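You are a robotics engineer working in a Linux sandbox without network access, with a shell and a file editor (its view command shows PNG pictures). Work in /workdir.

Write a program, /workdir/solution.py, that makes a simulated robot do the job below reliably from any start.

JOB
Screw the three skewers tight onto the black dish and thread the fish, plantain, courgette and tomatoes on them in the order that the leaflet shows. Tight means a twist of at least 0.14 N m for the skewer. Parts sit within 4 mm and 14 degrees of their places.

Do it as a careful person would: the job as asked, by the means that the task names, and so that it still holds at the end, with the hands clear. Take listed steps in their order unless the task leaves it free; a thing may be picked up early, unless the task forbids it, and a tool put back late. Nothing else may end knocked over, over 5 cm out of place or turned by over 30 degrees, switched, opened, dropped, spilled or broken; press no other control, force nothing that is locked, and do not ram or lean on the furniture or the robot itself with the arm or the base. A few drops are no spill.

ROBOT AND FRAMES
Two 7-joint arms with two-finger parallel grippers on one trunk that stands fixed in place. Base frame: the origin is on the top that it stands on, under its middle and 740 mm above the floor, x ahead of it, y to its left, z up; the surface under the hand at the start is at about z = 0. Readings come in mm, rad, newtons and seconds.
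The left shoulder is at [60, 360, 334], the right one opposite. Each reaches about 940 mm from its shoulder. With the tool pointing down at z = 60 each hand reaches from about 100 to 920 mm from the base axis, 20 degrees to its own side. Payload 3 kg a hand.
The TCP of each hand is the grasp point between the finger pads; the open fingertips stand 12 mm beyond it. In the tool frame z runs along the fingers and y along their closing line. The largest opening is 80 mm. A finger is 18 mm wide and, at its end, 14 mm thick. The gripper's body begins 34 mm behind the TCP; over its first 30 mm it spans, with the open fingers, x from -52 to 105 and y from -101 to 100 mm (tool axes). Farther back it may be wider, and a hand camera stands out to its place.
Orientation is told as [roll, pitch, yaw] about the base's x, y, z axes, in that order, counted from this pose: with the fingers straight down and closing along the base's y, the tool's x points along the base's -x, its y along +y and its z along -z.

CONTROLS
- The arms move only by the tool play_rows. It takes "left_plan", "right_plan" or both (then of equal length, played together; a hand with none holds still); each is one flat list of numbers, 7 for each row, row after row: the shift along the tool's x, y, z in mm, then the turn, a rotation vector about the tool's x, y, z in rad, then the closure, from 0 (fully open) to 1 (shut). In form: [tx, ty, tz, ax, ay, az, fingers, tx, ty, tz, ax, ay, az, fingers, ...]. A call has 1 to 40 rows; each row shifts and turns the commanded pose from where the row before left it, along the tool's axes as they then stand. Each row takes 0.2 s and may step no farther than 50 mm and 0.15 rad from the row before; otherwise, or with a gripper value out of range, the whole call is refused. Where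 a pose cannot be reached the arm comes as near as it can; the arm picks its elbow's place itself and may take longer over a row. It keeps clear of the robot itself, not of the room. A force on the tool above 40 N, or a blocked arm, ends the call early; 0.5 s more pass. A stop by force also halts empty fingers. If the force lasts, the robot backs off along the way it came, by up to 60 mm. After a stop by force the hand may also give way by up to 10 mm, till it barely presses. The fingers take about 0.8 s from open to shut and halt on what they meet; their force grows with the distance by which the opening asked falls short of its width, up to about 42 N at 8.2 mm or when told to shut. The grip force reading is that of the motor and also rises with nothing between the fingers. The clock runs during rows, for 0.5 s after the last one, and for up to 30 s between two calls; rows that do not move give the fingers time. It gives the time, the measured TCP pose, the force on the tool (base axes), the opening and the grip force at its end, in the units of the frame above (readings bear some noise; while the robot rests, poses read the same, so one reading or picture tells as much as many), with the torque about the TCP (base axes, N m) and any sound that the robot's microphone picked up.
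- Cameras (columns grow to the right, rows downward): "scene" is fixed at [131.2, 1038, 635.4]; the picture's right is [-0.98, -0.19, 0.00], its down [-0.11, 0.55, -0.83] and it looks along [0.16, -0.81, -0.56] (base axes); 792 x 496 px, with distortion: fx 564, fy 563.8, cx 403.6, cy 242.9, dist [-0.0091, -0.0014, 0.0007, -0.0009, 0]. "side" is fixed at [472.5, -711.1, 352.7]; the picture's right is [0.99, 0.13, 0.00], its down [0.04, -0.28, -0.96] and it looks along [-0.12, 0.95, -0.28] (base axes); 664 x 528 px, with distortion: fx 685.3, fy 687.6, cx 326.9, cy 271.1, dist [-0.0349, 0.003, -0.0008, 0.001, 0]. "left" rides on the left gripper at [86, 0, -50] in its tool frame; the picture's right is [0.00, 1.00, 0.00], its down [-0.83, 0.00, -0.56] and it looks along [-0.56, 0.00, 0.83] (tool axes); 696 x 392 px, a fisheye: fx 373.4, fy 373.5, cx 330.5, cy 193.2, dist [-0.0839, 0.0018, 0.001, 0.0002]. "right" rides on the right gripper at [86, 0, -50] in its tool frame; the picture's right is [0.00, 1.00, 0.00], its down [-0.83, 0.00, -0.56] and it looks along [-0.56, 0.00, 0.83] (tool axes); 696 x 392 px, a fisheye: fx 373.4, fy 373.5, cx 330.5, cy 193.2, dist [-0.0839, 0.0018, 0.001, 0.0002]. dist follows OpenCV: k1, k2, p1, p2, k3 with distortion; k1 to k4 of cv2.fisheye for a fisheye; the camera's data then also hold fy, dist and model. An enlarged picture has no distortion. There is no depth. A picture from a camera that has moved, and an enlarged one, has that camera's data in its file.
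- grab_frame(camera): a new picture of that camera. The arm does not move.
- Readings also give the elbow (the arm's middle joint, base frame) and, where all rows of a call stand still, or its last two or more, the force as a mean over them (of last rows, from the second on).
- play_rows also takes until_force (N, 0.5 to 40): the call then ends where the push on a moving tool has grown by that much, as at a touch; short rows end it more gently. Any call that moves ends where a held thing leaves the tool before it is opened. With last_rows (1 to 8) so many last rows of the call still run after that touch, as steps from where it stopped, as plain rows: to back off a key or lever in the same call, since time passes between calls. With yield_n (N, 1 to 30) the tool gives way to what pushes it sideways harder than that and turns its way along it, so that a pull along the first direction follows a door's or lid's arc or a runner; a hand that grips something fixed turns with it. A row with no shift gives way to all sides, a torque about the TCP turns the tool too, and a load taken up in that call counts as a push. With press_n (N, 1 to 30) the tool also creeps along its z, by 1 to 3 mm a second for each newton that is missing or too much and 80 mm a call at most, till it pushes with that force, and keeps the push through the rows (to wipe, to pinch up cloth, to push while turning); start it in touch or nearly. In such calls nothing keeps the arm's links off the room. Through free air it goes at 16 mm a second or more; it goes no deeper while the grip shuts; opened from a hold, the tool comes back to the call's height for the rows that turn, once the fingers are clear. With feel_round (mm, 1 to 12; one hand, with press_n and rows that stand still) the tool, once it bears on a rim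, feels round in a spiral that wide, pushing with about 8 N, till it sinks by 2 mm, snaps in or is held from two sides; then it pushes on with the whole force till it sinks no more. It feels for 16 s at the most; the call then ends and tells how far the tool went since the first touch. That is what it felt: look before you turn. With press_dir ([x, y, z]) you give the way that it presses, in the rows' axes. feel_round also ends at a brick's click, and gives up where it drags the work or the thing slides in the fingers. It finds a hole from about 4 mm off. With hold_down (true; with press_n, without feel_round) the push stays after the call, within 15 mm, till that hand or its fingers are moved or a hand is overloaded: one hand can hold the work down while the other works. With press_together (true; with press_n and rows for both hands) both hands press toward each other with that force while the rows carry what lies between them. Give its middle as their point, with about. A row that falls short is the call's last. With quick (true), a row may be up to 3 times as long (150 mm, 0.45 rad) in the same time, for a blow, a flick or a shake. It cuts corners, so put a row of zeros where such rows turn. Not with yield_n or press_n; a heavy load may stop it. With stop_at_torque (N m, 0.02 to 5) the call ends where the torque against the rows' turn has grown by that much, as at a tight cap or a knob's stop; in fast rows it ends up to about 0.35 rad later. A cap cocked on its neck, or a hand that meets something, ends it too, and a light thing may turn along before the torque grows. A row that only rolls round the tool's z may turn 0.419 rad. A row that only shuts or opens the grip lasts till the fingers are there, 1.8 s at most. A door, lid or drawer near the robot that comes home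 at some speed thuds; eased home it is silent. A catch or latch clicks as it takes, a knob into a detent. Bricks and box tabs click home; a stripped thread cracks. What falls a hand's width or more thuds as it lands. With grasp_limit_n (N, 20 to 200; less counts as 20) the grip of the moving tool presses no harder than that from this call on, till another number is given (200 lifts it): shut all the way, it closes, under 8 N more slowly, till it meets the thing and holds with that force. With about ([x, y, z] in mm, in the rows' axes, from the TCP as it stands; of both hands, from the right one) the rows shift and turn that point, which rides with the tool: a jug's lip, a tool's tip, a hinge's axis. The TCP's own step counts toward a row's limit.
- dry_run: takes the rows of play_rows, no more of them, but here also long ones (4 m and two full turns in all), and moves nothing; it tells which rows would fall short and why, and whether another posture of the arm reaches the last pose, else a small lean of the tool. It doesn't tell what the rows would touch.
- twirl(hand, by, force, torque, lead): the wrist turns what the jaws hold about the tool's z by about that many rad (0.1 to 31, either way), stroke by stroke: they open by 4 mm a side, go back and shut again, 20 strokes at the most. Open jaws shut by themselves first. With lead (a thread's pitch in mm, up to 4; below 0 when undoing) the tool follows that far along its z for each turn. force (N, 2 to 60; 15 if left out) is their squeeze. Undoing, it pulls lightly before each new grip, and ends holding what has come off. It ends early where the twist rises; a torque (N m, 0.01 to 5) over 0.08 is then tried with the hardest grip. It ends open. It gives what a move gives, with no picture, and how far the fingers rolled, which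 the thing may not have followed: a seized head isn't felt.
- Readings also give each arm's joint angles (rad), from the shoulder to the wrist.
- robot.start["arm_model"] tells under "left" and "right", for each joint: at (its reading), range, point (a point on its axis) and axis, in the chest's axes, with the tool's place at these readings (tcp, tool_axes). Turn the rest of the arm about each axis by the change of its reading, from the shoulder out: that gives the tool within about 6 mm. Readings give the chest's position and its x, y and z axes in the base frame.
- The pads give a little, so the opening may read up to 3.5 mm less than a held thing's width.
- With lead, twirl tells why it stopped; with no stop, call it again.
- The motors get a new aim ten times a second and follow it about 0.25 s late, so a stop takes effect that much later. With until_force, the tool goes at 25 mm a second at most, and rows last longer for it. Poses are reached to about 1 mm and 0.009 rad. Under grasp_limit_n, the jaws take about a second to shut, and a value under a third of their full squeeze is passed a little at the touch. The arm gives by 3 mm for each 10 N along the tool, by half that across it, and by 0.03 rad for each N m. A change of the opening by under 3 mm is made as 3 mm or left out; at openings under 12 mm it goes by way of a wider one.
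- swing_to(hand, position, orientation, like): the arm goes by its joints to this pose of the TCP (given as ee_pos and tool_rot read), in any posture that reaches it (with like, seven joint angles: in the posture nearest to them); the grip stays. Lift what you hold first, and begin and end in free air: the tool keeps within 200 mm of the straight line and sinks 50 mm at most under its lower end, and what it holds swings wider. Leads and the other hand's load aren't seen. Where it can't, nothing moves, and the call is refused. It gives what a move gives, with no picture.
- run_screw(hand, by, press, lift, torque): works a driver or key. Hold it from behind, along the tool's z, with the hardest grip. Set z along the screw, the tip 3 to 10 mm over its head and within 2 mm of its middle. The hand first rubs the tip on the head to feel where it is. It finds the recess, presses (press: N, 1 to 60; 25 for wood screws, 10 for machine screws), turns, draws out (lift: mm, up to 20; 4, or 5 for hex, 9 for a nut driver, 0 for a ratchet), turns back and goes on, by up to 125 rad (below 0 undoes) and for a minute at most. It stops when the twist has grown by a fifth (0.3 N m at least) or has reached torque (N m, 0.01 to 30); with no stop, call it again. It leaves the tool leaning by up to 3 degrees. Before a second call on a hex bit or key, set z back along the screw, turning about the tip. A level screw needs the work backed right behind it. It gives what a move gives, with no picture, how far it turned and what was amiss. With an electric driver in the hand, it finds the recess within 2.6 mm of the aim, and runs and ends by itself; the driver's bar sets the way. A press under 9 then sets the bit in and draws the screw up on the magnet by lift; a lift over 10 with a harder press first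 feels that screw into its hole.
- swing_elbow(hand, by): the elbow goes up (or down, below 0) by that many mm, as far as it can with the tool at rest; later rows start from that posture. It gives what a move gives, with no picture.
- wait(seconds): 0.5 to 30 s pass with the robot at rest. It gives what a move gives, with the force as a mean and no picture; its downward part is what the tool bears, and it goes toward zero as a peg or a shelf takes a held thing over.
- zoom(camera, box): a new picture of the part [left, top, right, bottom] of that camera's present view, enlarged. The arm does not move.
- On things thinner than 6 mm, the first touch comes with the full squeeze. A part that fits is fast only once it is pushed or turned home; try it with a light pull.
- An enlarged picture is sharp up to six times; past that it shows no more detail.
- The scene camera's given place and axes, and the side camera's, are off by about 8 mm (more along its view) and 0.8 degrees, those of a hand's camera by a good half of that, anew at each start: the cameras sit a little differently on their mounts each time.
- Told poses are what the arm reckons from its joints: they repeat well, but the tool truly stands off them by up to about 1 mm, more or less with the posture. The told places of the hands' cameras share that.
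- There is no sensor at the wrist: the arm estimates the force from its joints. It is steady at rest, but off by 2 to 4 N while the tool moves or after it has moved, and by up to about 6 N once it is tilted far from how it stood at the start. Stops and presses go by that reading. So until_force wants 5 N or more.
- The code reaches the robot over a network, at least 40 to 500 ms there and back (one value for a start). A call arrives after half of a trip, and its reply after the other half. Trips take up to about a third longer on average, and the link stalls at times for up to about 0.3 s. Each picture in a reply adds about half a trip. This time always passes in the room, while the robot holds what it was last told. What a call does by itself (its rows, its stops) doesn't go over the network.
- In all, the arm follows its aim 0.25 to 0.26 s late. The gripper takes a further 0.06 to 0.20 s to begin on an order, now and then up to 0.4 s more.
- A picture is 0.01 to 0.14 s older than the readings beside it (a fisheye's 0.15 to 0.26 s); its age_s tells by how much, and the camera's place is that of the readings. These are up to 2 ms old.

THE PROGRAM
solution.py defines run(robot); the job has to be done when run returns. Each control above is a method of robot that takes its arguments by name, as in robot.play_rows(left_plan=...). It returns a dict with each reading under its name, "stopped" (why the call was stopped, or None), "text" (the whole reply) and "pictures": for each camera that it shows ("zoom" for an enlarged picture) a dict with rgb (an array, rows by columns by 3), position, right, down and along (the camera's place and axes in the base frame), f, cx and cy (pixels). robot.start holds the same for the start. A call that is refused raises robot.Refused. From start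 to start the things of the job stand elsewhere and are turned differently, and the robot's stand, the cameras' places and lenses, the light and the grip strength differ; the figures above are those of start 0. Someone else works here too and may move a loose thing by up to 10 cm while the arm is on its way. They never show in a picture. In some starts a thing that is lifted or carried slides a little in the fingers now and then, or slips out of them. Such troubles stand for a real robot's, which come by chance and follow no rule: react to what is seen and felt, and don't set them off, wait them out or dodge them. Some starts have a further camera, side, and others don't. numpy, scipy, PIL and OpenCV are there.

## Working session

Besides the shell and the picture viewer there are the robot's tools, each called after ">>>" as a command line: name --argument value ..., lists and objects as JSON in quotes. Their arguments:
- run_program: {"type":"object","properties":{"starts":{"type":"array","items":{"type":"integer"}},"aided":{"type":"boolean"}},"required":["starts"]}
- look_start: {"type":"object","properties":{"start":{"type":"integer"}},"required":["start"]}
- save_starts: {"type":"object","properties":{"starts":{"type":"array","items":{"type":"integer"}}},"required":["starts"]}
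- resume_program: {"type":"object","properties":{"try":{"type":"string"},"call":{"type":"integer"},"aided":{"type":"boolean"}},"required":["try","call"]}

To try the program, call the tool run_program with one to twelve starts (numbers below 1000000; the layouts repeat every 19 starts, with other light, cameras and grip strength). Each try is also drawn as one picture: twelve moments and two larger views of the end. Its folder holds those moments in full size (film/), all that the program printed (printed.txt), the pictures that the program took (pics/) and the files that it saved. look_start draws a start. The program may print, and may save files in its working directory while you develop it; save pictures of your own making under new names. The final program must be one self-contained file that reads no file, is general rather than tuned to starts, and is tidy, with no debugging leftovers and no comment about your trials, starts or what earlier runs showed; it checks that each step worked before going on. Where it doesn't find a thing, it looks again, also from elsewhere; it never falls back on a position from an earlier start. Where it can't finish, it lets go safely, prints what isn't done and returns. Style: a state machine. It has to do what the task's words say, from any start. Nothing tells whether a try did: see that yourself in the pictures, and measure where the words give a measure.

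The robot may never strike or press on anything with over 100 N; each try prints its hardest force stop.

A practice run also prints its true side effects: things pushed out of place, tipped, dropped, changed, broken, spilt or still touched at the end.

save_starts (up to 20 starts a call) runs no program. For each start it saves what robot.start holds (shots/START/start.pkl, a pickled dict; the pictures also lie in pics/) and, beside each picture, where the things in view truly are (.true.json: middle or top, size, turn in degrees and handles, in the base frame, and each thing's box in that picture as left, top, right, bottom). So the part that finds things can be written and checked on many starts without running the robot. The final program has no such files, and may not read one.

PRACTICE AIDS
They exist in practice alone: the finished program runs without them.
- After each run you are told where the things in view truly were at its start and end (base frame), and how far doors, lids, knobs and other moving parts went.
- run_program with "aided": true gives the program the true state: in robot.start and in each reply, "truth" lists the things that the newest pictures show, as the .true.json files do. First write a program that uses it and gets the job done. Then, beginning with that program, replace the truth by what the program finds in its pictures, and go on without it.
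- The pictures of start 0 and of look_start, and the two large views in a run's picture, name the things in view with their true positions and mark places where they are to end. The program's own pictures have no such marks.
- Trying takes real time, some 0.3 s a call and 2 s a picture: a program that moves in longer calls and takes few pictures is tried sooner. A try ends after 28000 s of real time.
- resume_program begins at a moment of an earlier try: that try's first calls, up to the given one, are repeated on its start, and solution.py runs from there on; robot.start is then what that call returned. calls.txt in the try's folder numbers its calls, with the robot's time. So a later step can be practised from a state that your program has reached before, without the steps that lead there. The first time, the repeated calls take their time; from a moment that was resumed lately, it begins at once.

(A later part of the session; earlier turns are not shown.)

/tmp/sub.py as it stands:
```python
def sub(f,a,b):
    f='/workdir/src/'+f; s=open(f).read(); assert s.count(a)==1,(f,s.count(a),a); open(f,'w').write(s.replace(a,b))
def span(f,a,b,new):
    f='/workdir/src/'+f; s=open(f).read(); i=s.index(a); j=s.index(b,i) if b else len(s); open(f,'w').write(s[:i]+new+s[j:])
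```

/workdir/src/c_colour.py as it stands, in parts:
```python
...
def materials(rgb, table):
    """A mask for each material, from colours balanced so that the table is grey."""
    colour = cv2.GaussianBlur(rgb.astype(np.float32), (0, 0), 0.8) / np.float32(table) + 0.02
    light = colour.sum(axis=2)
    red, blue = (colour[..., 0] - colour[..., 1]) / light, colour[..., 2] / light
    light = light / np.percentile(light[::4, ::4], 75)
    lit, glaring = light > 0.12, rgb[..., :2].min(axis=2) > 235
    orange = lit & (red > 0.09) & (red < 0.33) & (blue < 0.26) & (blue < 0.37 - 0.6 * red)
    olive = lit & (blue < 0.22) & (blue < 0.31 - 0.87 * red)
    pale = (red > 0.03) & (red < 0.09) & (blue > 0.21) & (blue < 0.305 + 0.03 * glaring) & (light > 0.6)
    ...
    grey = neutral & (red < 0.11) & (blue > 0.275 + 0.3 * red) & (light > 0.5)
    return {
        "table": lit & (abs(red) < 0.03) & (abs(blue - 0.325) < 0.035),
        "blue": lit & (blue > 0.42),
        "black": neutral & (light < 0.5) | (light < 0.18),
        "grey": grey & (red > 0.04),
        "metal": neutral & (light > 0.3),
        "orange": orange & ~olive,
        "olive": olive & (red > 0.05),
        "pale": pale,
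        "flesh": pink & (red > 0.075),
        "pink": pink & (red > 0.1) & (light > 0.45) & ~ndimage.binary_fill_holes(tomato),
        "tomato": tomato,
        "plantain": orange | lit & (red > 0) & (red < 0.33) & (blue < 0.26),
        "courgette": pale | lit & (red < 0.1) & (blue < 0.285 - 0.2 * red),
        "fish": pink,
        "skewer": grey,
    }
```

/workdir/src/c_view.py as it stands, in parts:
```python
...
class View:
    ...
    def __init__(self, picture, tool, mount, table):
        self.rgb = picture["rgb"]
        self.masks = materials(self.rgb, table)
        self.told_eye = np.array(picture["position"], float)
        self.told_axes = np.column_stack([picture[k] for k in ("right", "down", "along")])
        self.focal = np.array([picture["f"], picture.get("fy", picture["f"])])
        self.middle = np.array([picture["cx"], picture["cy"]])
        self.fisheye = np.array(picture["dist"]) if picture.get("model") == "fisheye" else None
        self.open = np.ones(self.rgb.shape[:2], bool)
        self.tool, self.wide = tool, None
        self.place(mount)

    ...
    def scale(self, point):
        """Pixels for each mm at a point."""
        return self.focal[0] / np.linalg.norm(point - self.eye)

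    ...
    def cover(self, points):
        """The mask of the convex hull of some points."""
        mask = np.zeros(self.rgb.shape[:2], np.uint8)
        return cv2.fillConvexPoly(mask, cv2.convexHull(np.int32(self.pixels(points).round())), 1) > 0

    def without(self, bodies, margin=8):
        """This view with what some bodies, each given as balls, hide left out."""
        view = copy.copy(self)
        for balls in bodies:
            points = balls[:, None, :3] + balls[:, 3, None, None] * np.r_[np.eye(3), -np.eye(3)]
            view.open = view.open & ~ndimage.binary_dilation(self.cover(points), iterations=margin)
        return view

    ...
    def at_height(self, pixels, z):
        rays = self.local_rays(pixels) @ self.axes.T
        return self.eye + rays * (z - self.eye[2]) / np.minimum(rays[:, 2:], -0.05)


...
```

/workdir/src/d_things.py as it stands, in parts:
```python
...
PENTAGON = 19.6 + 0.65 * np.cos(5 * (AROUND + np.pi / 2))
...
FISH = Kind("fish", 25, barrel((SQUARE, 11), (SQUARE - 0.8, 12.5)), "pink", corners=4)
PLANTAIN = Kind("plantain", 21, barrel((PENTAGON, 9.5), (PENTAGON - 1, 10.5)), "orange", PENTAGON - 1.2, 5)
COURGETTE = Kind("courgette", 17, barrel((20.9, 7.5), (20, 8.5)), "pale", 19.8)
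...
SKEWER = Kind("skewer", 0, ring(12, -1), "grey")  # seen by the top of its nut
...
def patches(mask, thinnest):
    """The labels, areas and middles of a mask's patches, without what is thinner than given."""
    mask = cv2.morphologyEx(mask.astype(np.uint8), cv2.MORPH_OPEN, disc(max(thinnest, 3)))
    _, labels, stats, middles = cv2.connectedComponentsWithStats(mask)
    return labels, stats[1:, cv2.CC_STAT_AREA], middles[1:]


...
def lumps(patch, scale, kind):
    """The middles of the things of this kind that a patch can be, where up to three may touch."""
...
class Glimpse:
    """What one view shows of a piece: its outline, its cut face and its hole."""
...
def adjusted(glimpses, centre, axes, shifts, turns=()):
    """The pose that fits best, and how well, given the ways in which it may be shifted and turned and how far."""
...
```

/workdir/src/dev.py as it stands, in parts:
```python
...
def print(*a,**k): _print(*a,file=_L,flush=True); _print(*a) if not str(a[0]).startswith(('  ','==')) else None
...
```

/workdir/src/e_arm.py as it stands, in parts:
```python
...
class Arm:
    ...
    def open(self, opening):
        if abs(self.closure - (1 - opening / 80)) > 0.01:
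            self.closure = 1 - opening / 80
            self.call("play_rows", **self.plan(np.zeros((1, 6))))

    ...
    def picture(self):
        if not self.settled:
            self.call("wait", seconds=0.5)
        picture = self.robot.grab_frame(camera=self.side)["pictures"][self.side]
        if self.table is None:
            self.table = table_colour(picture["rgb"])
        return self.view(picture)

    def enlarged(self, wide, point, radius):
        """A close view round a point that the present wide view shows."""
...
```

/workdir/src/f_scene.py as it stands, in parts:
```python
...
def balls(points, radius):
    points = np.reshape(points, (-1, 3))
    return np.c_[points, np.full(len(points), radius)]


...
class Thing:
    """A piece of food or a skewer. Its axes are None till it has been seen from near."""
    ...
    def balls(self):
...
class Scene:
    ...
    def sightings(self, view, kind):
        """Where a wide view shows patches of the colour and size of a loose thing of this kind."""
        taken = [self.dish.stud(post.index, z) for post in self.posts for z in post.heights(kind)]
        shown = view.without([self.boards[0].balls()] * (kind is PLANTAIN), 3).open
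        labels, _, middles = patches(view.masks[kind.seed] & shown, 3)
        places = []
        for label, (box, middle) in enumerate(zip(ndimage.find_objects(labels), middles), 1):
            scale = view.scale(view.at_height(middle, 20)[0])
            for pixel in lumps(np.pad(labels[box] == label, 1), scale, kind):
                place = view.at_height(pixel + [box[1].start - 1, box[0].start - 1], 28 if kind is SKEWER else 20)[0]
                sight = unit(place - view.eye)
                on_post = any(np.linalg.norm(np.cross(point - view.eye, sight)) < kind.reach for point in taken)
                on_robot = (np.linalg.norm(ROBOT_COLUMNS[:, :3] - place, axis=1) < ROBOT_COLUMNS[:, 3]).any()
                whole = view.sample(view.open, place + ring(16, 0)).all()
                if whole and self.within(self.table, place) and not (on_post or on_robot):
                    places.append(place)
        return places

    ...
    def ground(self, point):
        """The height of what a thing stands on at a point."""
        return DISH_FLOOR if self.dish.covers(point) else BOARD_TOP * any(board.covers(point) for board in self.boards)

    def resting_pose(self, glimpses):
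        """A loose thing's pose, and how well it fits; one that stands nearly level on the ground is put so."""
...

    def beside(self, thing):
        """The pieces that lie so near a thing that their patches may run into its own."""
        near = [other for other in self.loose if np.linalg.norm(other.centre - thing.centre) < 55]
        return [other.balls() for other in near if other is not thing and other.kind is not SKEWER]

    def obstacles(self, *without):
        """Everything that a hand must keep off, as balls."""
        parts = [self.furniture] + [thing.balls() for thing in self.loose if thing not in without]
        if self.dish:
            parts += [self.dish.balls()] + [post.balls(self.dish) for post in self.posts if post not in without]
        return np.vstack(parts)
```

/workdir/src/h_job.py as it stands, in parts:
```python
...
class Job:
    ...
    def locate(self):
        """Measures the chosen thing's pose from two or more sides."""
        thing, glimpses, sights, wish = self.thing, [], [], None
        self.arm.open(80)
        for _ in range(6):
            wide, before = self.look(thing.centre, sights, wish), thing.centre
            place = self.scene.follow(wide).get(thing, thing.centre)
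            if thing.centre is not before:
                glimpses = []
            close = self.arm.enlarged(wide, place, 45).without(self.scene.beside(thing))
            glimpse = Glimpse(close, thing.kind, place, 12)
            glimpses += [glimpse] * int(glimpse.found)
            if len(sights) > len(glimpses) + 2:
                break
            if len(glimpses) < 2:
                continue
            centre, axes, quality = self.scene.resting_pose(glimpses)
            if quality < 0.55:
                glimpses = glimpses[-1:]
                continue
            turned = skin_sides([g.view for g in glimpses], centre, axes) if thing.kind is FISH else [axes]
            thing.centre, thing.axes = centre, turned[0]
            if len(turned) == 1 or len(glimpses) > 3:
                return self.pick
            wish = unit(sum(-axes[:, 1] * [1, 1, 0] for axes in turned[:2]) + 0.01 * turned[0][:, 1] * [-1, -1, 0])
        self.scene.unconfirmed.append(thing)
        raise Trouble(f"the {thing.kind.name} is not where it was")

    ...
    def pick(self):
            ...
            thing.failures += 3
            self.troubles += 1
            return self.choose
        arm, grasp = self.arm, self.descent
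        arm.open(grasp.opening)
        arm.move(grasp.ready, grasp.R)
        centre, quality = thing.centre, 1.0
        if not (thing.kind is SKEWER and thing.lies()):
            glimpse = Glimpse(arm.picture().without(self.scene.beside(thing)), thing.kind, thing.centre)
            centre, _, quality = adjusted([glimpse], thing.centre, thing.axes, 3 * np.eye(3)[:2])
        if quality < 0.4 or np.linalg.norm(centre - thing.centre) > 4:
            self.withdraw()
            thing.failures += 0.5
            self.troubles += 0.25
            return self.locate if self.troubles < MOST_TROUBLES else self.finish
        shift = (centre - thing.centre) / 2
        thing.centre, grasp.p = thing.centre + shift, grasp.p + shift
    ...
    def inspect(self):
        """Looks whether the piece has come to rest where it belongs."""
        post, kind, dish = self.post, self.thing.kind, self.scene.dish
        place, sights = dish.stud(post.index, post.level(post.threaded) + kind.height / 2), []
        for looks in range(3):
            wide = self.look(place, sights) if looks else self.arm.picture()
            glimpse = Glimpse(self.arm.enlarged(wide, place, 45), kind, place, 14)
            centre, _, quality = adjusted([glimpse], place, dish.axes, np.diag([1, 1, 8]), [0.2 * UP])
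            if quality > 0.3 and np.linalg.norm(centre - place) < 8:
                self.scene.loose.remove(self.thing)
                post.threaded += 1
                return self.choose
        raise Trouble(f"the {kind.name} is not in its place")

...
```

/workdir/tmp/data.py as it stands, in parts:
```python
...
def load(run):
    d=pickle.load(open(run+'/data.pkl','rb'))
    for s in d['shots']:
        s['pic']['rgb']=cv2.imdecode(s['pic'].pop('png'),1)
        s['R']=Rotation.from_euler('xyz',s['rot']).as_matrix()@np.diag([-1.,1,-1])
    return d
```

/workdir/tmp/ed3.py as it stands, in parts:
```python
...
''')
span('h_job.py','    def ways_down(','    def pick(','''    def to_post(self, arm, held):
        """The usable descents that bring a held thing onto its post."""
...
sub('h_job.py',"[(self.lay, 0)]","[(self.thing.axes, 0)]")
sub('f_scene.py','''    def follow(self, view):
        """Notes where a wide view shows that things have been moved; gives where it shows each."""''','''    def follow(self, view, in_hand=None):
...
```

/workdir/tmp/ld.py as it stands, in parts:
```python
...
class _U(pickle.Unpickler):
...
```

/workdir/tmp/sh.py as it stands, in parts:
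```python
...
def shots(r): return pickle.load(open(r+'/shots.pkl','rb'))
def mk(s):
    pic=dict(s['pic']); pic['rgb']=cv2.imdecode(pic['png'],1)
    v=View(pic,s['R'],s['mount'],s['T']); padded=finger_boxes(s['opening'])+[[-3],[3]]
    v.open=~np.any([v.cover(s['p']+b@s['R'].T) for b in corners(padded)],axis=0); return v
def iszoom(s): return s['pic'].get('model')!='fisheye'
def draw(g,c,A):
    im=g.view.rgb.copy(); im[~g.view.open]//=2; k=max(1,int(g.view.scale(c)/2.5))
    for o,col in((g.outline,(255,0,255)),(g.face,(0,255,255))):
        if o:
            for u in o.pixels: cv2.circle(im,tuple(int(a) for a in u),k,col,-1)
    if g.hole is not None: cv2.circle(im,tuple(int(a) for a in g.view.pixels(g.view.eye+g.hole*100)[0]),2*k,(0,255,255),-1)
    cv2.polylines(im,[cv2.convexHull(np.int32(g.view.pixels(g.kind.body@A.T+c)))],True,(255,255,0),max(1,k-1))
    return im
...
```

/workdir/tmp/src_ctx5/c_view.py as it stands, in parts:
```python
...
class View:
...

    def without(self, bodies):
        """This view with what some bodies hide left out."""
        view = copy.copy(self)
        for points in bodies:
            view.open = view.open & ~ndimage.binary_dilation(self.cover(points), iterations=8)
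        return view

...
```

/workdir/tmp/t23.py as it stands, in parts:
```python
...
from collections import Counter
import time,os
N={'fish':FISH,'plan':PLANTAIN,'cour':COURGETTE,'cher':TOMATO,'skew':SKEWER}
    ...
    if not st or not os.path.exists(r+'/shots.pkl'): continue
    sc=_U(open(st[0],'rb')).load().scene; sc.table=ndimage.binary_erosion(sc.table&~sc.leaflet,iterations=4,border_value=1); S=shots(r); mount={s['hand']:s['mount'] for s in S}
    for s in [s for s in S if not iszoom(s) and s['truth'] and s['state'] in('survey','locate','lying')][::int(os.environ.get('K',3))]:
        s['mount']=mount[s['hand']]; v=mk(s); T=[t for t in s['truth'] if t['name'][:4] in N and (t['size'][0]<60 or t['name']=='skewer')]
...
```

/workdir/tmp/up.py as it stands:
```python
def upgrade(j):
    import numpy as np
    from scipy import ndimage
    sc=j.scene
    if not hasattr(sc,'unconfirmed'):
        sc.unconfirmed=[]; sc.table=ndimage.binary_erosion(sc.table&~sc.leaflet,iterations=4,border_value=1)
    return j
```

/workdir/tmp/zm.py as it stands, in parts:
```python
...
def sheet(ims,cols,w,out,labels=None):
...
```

View /workdir/tmp/a.png

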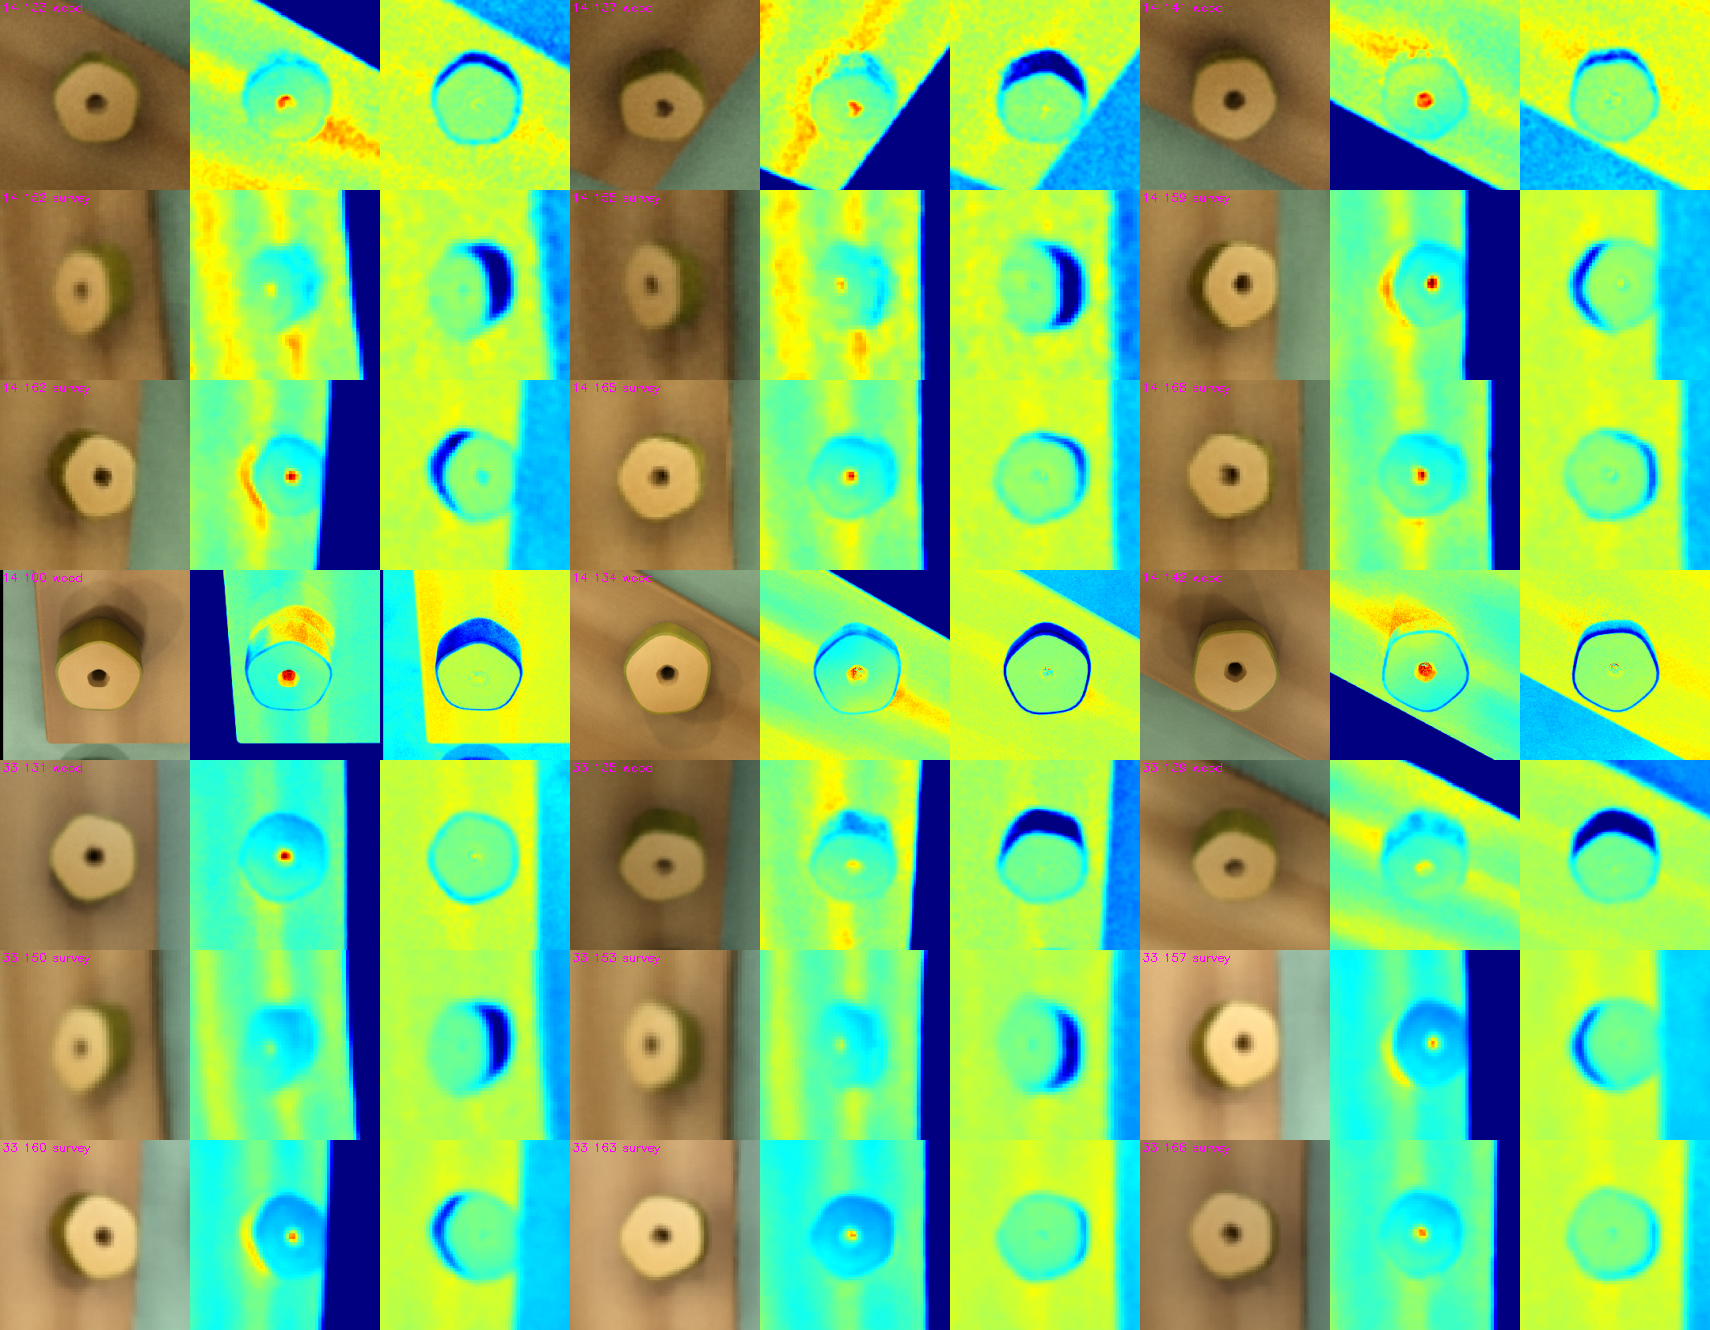

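```bash
cd /workdir/tmp && export OMP_NUM_THREADS=1 && cat > ed.py <<'E'
from sub import *
sub('c_colour.py','''        "olive": olive & (red > 0.05),
''','''        "slice": orange & ~olive,
''')
sub('c_colour.py','''        "fish": pink,
        "skewer": grey,
    }''','''        "fish": pink,
        "skewer": grey,
    }, np.float16(red + blue)''')
sub('c_colour.py','"""A mask for each material, from colours balanced so that the table is grey."""','"""A mask for each material, and each pixel\'s lack of green, from colours balanced so that the table is grey."""')
sub('c_view.py','self.masks = materials','self.masks, self.ungreen = materials')
sub('d_things.py','"orange", PENTAGON','"slice", PENTAGON')
span('f_scene.py','    def beside(','    def obstacles','''    def without_wood(self, view):
        """The view with the wooden board taken out of the plantain's masks; the wood is a shade less green."""
        board = ndimage.binary_dilation(view.cover(self.boards[0].balls()[:, :3]), iterations=8)
        if (board & view.masks["orange"]).any():
            wood = board & (view.ungreen > np.percentile(view.ungreen[board & view.masks["orange"]], 70) - 0.016)
            view = copy.copy(view)
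            view.masks = {**view.masks, **{name: view.masks[name] & ~wood for name in ("plantain", "slice")}}
        return view

    def glimpse(self, view, thing, near, within):
        """A glimpse of a thing near a point, kept apart from the pieces beside it."""
        beside = [other for other in self.loose if other is not thing and other.kind is not SKEWER]
        view = view.without([other.balls() for other in beside if np.linalg.norm(other.centre - near) < 55])
        return Glimpse(self.without_wood(view) if thing.kind is PLANTAIN else view, thing.kind, near, within)

''')
span('f_scene.py','        shown = view.without','        places = []','''        if kind is PLANTAIN:
            view = self.without_wood(view)
        labels, _, middles = patches(view.masks[kind.seed] & view.open, 3)
''')
span('h_job.py','            close = self.arm.enlarged','            glimpses +=','''            glimpse = self.scene.glimpse(self.arm.enlarged(wide, place, 45), thing, place, 12)
''')
sub('h_job.py','Glimpse(arm.picture().without(self.scene.beside(thing)), thing.kind, thing.centre)','self.scene.glimpse(arm.picture(), thing, thing.centre, 9)')
sub('h_job.py','Glimpse(self.arm.enlarged(wide, place, 45), kind, place, 14)','self.scene.glimpse(self.arm.enlarged(wide, place, 45), self.thing, place, 14)')
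sub('c_view.py','def without(self, bodies, margin=8):','def without(self, bodies):')
sub('c_view.py','iterations=margin','iterations=8')
E
python ed.py; grep -n "olive" ../src/*.py | cut -c1-120; sed -i "s/sc.table=ndimage.binary_erosion(sc.table&~sc.leaflet,iterations=4,border_value=1);/sc=upgrade(type('j',(),dict(scene=sc))).scene;/; s/^import time,os/import time,os\nfrom up import upgrade/; s/in('survey','locate','lying')/in('survey','locate','lying','wood')/" t23.py; K=1 python t23.py '035_*'; python t23.py '032_*' '034_*'; cat > t26.py <<'E'
from ld import *
from ld import _U
ims=[]
for r in ('035_start14','035_start33'):
    r='/workdir/runs/'+r; sc=_U(open(sorted(glob.glob(r+'/st_*_locate.pkl'))[0],'rb')).load().scene; sc.loose=[]
    S=[s for s in shots(r) if s['state']=='wood']; Z=[s for s in S if iszoom(s)]; W=[s for s in S if not iszoom(s)]
    for i in (0,3):
        c=Z[i]['thing'][0]; t=min(W[i]['truth'],key=lambda t:np.linalg.norm(t['centre']-c)); th=Thing(PLANTAIN,c)
        G=[sc.glimpse(mk(s),th,c,12) for s in Z[i:i+3]]
        for g in (G[:2],G[1:]):
            cc,A,q=sc.resting_pose(g); print((cc-t['centre']).round(1),'yaw %.1f'%((np.degrees(np.arctan2(A[1,0],A[0,0]))-t['yaw']+36)%72-36),'q %.2f'%q)
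        ims+=[draw(g,cc,A) for g in G]
        for s in W[i:i+3]: x=adjusted([sc.glimpse(mk(s),th,c,9)],cc,A,3*np.eye(3)[:2]); print('   wide',(x[0]-cc).round(1),'%.2f'%x[2])
sheet(ims,6,270,'/workdir/tmp/b.png',['']*12)
E
python t26.py
```

```text
../src/c_colour.py:18:    olive = lit & (blue < 0.22) & (blue < 0.31 - 0.87 * red)
../src/c_colour.py:30:        "orange": orange & ~olive,
../src/c_colour.py:31:        "slice": orange & ~olive,
[(('courgette', 'ok'), 144), (('fish', 'FALSE'), 8), (('fish', 'ok'), 138), (('plantain', 'FALSE'), 1), (('plantain', 'MISS'), 8), (('plantain', 'ok'), 130), (('skewer', 'FALSE'), 17), (('skewer', 'ok'), 120), (('tomato', 'ok'), 148)]
[(('courgette', 'ok'), 225), (('fish', 'FALSE'), 12), (('fish', 'MISS'), 1), (('fish', 'ok'), 215), (('plantain', 'FALSE'), 5), (('plantain', 'MISS'), 2), (('plantain', 'ok'), 200), (('skewer', 'FALSE'), 21), (('skewer', 'MISS'), 10), (('skewer', 'ok'), 208), (('tomato', 'FALSE'), 1), (('tomato', 'ok'), 246)]
[-0.7 28.6  0.1] yaw -14.0 q 0.00
[-10.8  17.3 -15.4] yaw 15.7 q 0.56
   wide [  9.2 -16.3   0. ] 0.15
   wide [ 0.8 -8.8  0. ] 0.14
   wide [ 5.7 -5.   0. ] 0.10
[-2.9 27.6 32. ] yaw 29.5 q 0.46
[ 1.  10.9  6.9] yaw 3.1 q 0.76
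   wide [-0.6 -9.5  0. ] 0.24
   wide [-2.3 -4.3  0. ] 0.08
   wide [ 0.2 -4.2  0. ] 0.14
[ 11.4   8.3 -15. ] yaw 27.7 q 0.34
[ 8.7  5.9 -8.3] yaw -22.8 q 0.34
   wide [-5.8 -9.2  0. ] 0.16
   wide [-1.9 -4.6  0. ] 0.17
   wide [-7.4 -4.4  0. ] 0.16
[-0.1 19.2  1.5] yaw 32.2 q 1.00
numpy/lib/_function_base_impl.py:127: RuntimeWarning: overflow encountered in cast
  'get_virtual_index': lambda n, quantiles: (n - 1) * quantiles,
numpy/lib/_function_base_impl.py:4767: RuntimeWarning: overflow encountered in cast
  indexes_above_bounds = virtual_indexes >= valid_values_count - 1
numpy/lib/_function_base_impl.py:4673: RuntimeWarning: invalid value encountered in multiply
  lerp_interpolation = asanyarray(add(a, diff_b_a * t, out=out))
numpy/lib/_function_base_impl.py:4674: RuntimeWarning: invalid value encountered in scalar multiply
  subtract(b, diff_b_a * (1 - t), out=lerp_interpolation, where=t >= 0.5,
Traceback (most recent call last):
  File "/workdir/tmp/t26.py", line 11, in <module>
    cc,A,q=sc.resting_pose(g); print((cc-t['centre']).round(1),'yaw %.1f'%((np.degrees(np.arctan2(A[1,0],A[0,0]))-t['yaw']+36)%72-36),'q %.2f'%q)
           ~~~~~~~~~~~~~~~^^^
  File "/workdir/src/f_scene.py", line 327, in resting_pose
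    centre, axes, quality = fit_skewer(glimpses) if kind is SKEWER else fit_piece(glimpses)
                                                                        ~~~~~~~~~^^^^^^^^^^
  File "/workdir/src/d_things.py", line 160, in fit_piece
    middle = crossing([(g.view.eye, g.view.axes @ g.outline.facing[:, 2]) for g in glimpses])
                                                  ^^^^^^^^^^^^^^^^
AttributeError: 'Outline' object has no attribute 'facing'
```

```bash
cd /workdir/tmp && export OMP_NUM_THREADS=1 && sed -i 's/np.float16(red + blue)/red + blue/' ../src/c_colour.py && python t26.py && K=1 python t23.py '035_*' && python -c "
from PIL import Image
a=Image.open('a.png'); b=Image.open('b.png'); c=Image.new('RGB',(1700,a.height+b.height)); c.paste(b,(0,0)); c.paste(a,(0,b.height)); c.save('a.png')"
```

```text
Traceback (most recent call last):
  File "/workdir/tmp/t26.py", line 11, in <module>
    cc,A,q=sc.resting_pose(g); print((cc-t['centre']).round(1),'yaw %.1f'%((np.degrees(np.arctan2(A[1,0],A[0,0]))-t['yaw']+36)%72-36),'q %.2f'%q)
           ~~~~~~~~~~~~~~~^^^
  File "/workdir/src/f_scene.py", line 327, in resting_pose
    centre, axes, quality = fit_skewer(glimpses) if kind is SKEWER else fit_piece(glimpses)
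                                                                        ~~~~~~~~~^^^^^^^^^^
  File "/workdir/src/d_things.py", line 160, in fit_piece
    middle = crossing([(g.view.eye, g.view.axes @ g.outline.facing[:, 2]) for g in glimpses])
                                                  ^^^^^^^^^^^^^^^^
AttributeError: 'Outline' object has no attribute 'facing'
```

View /workdir/tmp/a.png

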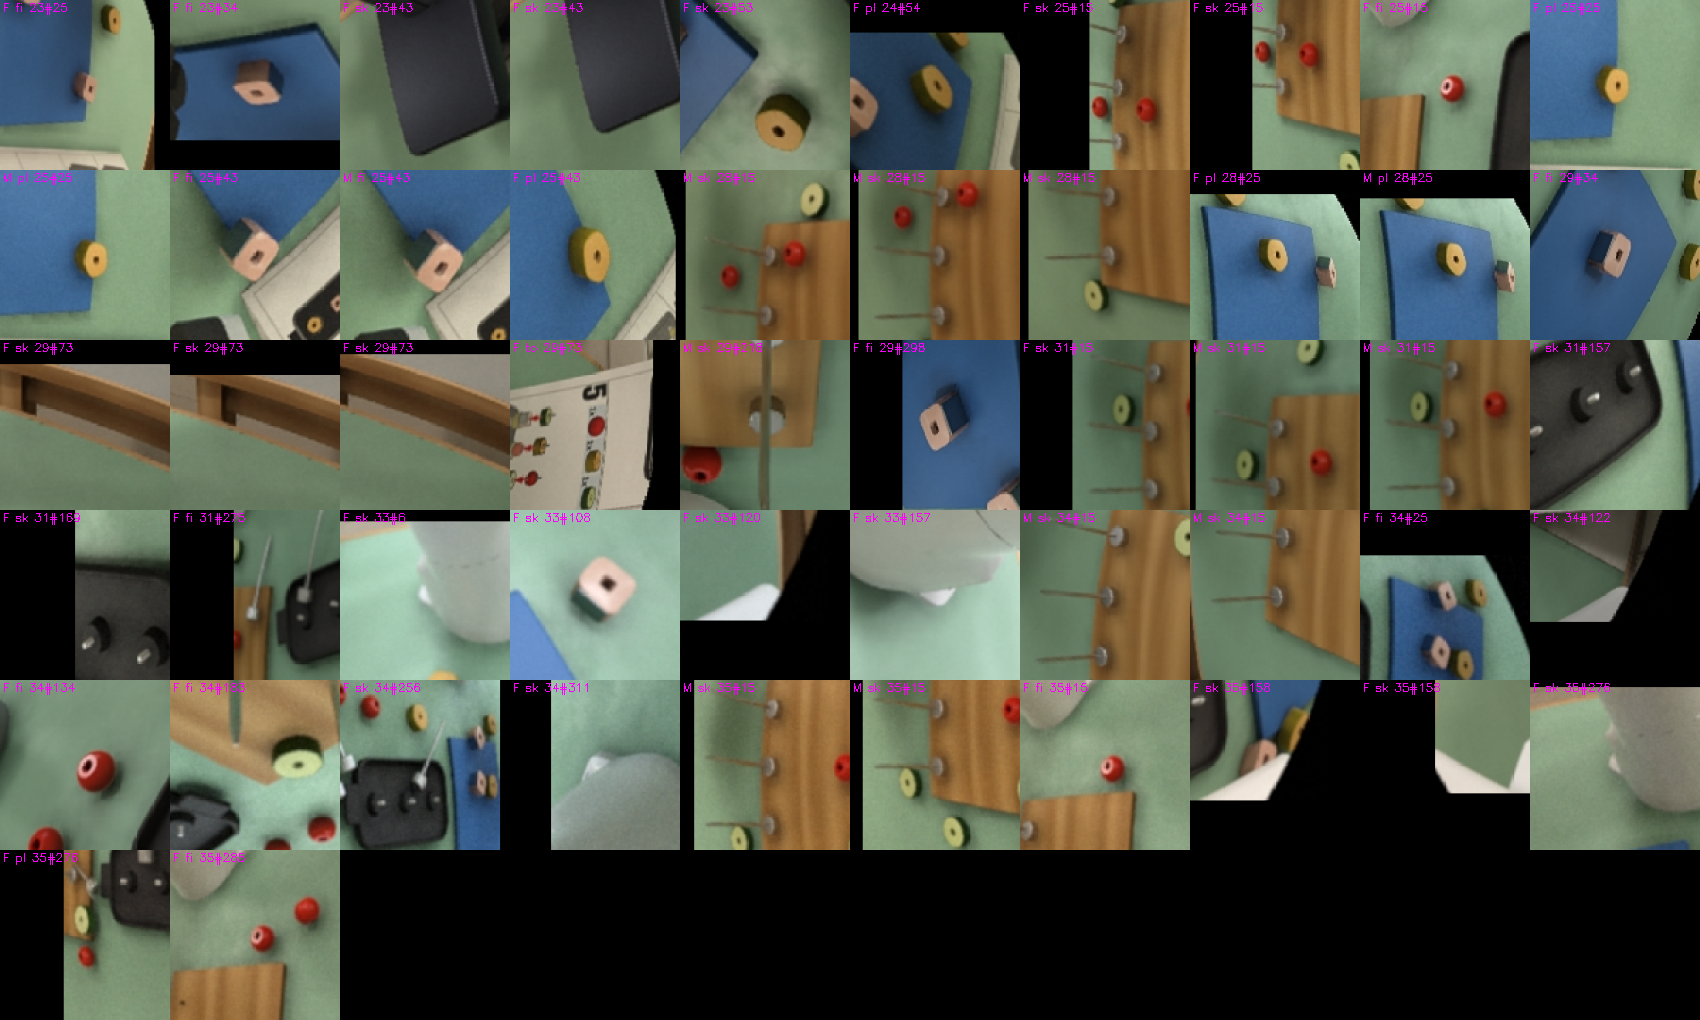

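```bash
cd /workdir/tmp && export OMP_NUM_THREADS=1 && cat > ed.py <<'E'
from sub import *
span('f_scene.py','    def without_wood(','    def glimpse','''    def without_wood(self, view):
        """The view with the wooden board, a shade less green and too large, taken out of the plantain's masks."""
        top = self.boards[0].balls()[:, :3]
        board = ndimage.binary_dilation(view.cover(top), iterations=8)
        shades = view.ungreen[board & view.masks["orange"]]
        if not len(shades):
            return view
        labels, areas, _ = patches(np.pad(board & (view.ungreen > np.percentile(shades, 70) - 0.018), 1, "maximum"), 0)
        large = 1 + np.flatnonzero(areas > 1500 * view.scale(top.mean(axis=0)) ** 2)
        wood = np.isin(labels, np.r_[large, labels[labels > 0][:1]])[1:-1, 1:-1]
        view = copy.copy(view)
        view.masks = {**view.masks, **{name: view.masks[name] & ~wood for name in ("plantain", "slice")}}
        return view

''')
span('f_scene.py','        labels, areas, _ = patches(np.pad(board','        view = copy.copy(view)','''        labels, areas, _ = patches(board & (view.ungreen > np.percentile(shades, 70) - 0.018), 3)
        large = 1 + np.flatnonzero(areas > 1500 * view.scale(top.mean(axis=0)) ** 2)
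        wood = np.isin(labels, np.r_[large, labels[[1, -2]].ravel(), labels[:, [1, -2]].ravel()]) & (labels > 0)
''')
E
python ed.py; python t26.py; K=1 python t23.py '035_*' && python -c "
from PIL import Image
a=Image.open('a.png'); b=Image.open('b.png'); c=Image.new('RGB',(1700,a.height+b.height)); c.paste(b,(0,0)); c.paste(a,(0,b.height)); c.save('a.png')"
```

```text
[ 0.5 -1.7 -0.5] yaw 1.9 q 0.80
[-0.6 -1.1 -0.5] yaw 2.0 q 0.78
   wide [0.5 0.  0. ] 0.26
   wide [ 1.9 -0.1  0. ] 0.26
   wide [ 1.1 -0.3  0. ] 0.41
[ 1.7 -0.6 -0.5] yaw -1.6 q 0.65
[ 0.7 -0.1 -0.5] yaw 1.4 q 0.80
   wide [-1.2 -0.8  0. ] 0.27
   wide [-0.5 -0.8  0. ] 0.23
   wide [0.5 1.9 0. ] 0.24
[ 1.2 -0.2 -0.5] yaw -1.0 q 0.71
[-0.2  0.2 -0.5] yaw 0.1 q 0.85
   wide [-0.5 -1.9  0. ] 0.31
   wide [ 0.5 -1.8  0. ] 0.36
   wide [-1.6  0.6  0. ] 0.32
[ 1.1 -0.2 -0.5] yaw -0.7 q 0.80
[ 0.9 -0.6 -0.5] yaw 0.7 q 0.83
   wide [-0.8 -1.5  0. ] 0.26
   wide [-1.2 -0.8  0. ] 0.33
   wide [-1.8 -0.3  0. ] 0.31
[(('courgette', 'ok'), 144), (('fish', 'FALSE'), 8), (('fish', 'ok'), 138), (('plantain', 'FALSE'), 4), (('plantain', 'MISS'), 7), (('plantain', 'ok'), 131), (('skewer', 'FALSE'), 17), (('skewer', 'ok'), 120), (('tomato', 'ok'), 148)]
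```

View /workdir/tmp/a.png

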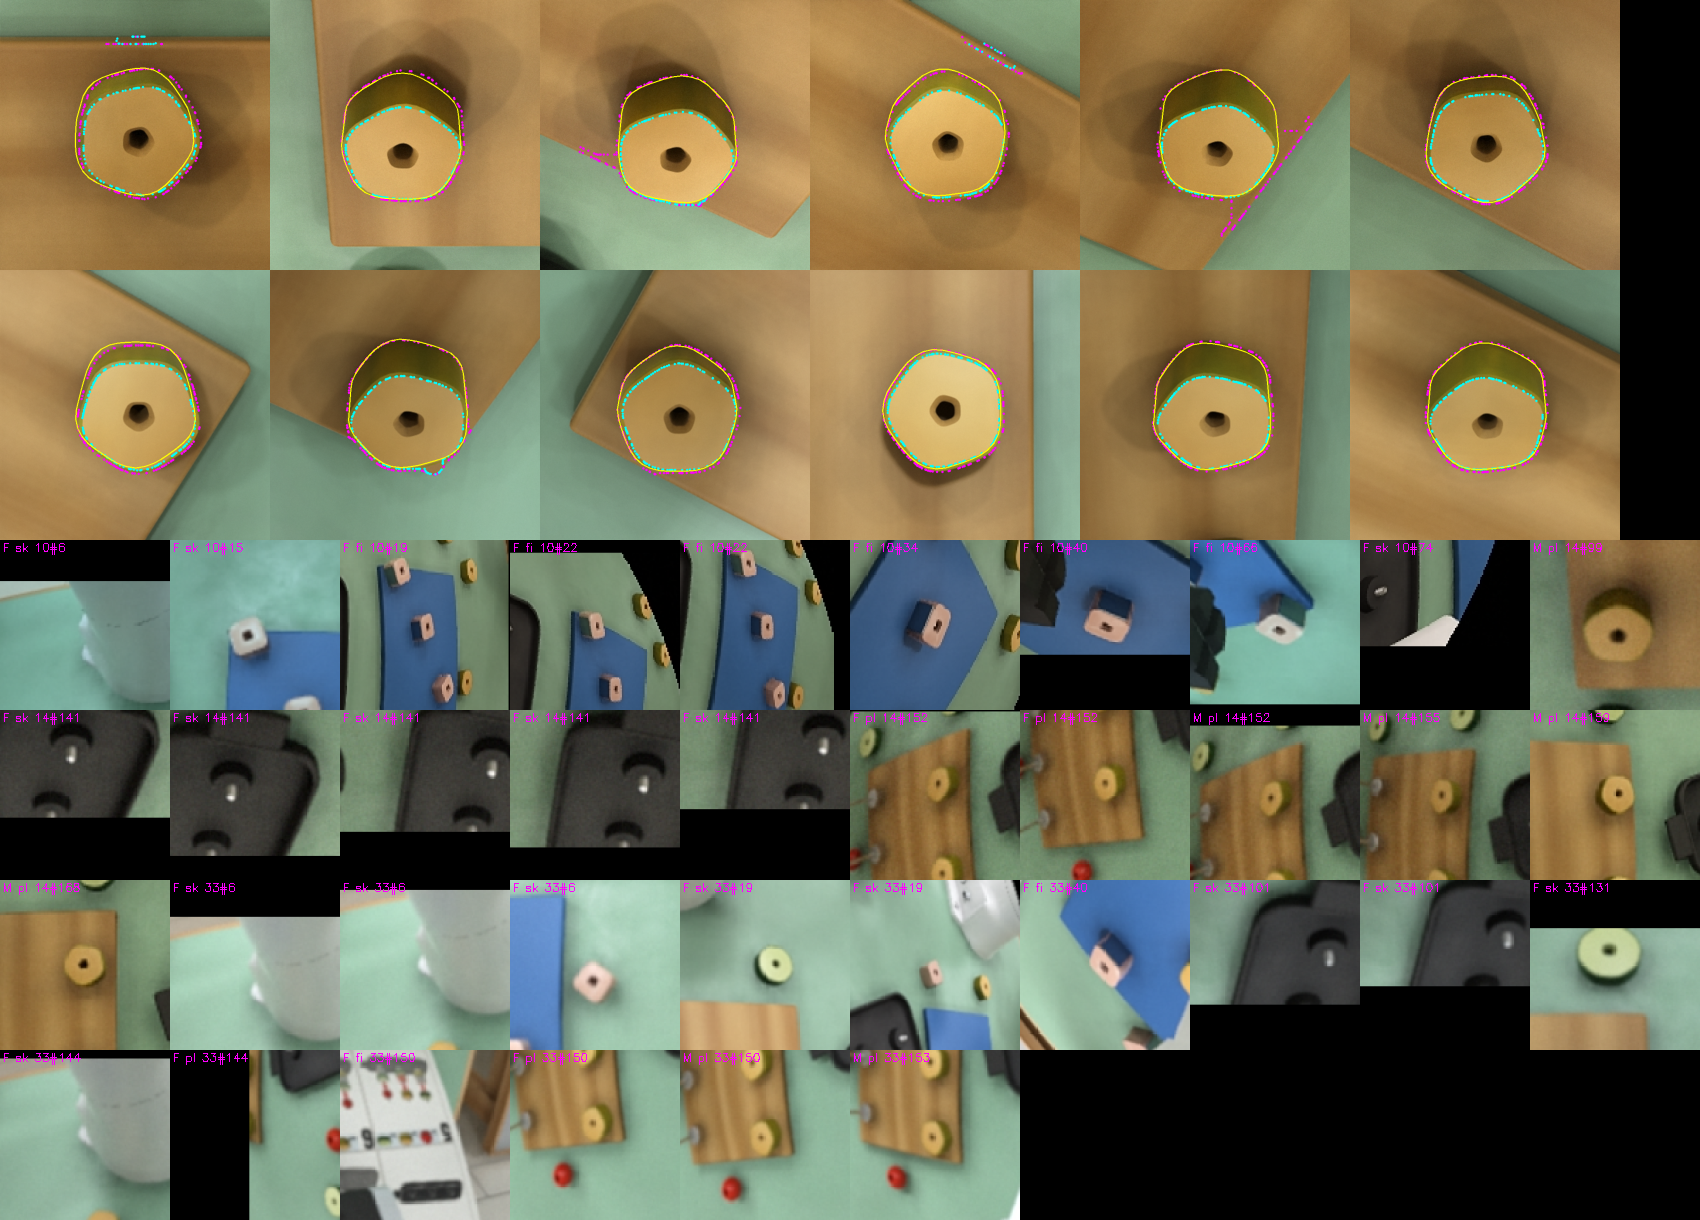

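```bash
cd /workdir/tmp && export OMP_NUM_THREADS=1 && cat > ed.py <<'E'
from sub import *
sub('f_scene.py','''            scale = view.scale(view.at_height(middle, 20)[0])
            for pixel in lumps(np.pad(labels[box] == label, 1), scale, kind):
                place = view.at_height(pixel + [box[1].start - 1, box[0].start - 1], 28 if kind is SKEWER else 20)[0]
''','''            roughly = view.at_height(middle, 25)[0]
            for pixel in lumps(np.pad(labels[box] == label, 1), view.scale(roughly), kind):
                place = view.at_height(pixel + [box[1].start - 1, box[0].start - 1], self.ground(roughly) + 18)[0]
''')
E
python ed.py; python t23.py '033_*' '035_*'; cd ..; ls runs/034_start29/st_*survey* runs/034_start35/st_*survey* runs/035_start14/st_*survey*; tmp/x.sh 034_start29 $(ls runs/034_start29/st_*survey* | tail -1 | sed 's/.*st_0*\([0-9]*\)_.*/\1/')
```

```text
[(('courgette', 'ok'), 375), (('fish', 'FALSE'), 3), (('fish', 'MISS'), 6), (('fish', 'ok'), 345), (('plantain', 'FALSE'), 1), (('plantain', 'MISS'), 2), (('plantain', 'ok'), 339), (('skewer', 'FALSE'), 28), (('skewer', 'MISS'), 4), (('skewer', 'ok'), 206), (('tomato', 'ok'), 409)]
runs/034_start29/st_0002_survey.pkl
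runs/034_start29/st_0251_survey.pkl
runs/034_start35/st_0002_survey.pkl
runs/034_start35/st_0259_survey.pkl
runs/035_start14/st_0002_survey.pkl
runs/035_start14/st_0142_survey.pkl
/workdir/runs/034_start29/st_0251_survey.pkl
1916 lines
```

>>> resume_program --try "034_start29" --call 251 --aided true

```text
start 29: the program ran to its end; ended at 786 s after 341 calls; force stops 0; side effects: grill skewer0 was dropped, not set down; grill skewer2 was dropped, not set down; grill skewer1 was dropped, not set down; picture: runs/036_start29/film.png
truly, at the start (base frame, mm): skewer dish middle [395.0, -107.0, 15.0], turned -5.0 degrees; plantain slice middle [433.0, 270.0, 11.0], turned -128.0 degrees; fish chunk middle [267.0, 65.0, 25.0], turned 20.0 degrees; courgette slice middle [384.0, -233.0, 9.0], turned -13.0 degrees; cherry tomato middle [180.0, -404.0, 14.0], turned -114.0 degrees; courgette slice middle [469.0, -494.0, 9.0], turned 125.0 degrees; cherry tomato middle [503.0, -328.0, 14.0], turned 168.0 degrees; plantain slice middle [254.0, 312.0, 11.0], turned -109.0 degrees; fish chunk middle [433.0, 179.0, 25.0], turned -146.0 degrees; fish chunk middle [343.0, 120.0, 25.0], turned 11.0 degrees; courgette slice middle [525.0, -266.0, 9.0], turned -112.0 degrees; cherry tomato middle [367.0, -535.0, 14.0], turned -133.0 degrees; plantain slice middle [193.0, 238.0, 11.0], turned -166.0 degrees; skewer middle [241.0, -455.0, 85.0], turned -90.0 degrees; skewer middle [316.0, -456.0, 85.0], turned -90.0 degrees; skewer middle [391.0, -456.0, 85.0], turned -90.0 degrees
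truly, at the end (base frame, mm): skewer dish middle [396.0, -104.0, 15.0], turned -5.0 degrees; plantain slice middle [433.0, 270.0, 11.0], turned -128.0 degrees; fish chunk middle [267.0, 65.0, 25.0], turned 20.0 degrees; courgette slice middle [384.0, -233.0, 9.0], turned -13.0 degrees; cherry tomato middle [180.0, -404.0, 14.0], turned -114.0 degrees; courgette slice middle [469.0, -494.0, 9.0], turned 125.0 degrees; cherry tomato middle [503.0, -328.0, 14.0], turned 168.0 degrees; plantain slice middle [254.0, 312.0, 11.0], turned -109.0 degrees; fish chunk middle [433.0, 179.0, 25.0], turned -146.0 degrees; fish chunk middle [343.0, 120.0, 25.0], turned 11.0 degrees; courgette slice middle [525.0, -266.0, 9.0], turned -112.0 degrees; cherry tomato middle [367.0, -535.0, 14.0], turned -133.0 degrees; plantain slice middle [193.0, 238.0, 11.0], turned -166.0 degrees; skewer middle [280.0, 24.0, 8.0], turned -119.0 degrees; skewer middle [227.0, -185.0, 8.0], turned -116.0 degrees; skewer middle [384.0, -103.0, 91.0], turned -172.0 degrees
pick: there is no way to take this skewer
pick: there is no way to take this skewer
solution.py:1305: UserWarning: Gimbal lock detected. Setting third angle to zero since it is not possible to uniquely determine all angles.
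  if self.go(descent.top, descent.R) and descent.arm.can_pass([descent.ready, descent.p]):
pick: there is no way to take this skewer
pick: there is no way to take this skewer
pick: there is no way to take this skewer
pick: there is no way to take this skewer
pick: there is no way to take this skewer
pick: there is no way to take this skewer
pick: there is no way to take this skewer
pick: there is no way to take this skewer
pick: there is no way to take this skewer
pick: there is no way to take this skewer
pick: there is no way to take this skewer
pick: there is no way to take this skewer
Not done: skewer 1 is not screwed tight.
Not done: skewer 1 lacks plantain, fish, courgette, tomato.
Not done: skewer 2 lacks courgette, tomato, plantain, fish.
Not done: skewer 3 is not screwed tight.
Not done: skewer 3 lacks fish, courgette, tomato, plantain.
```

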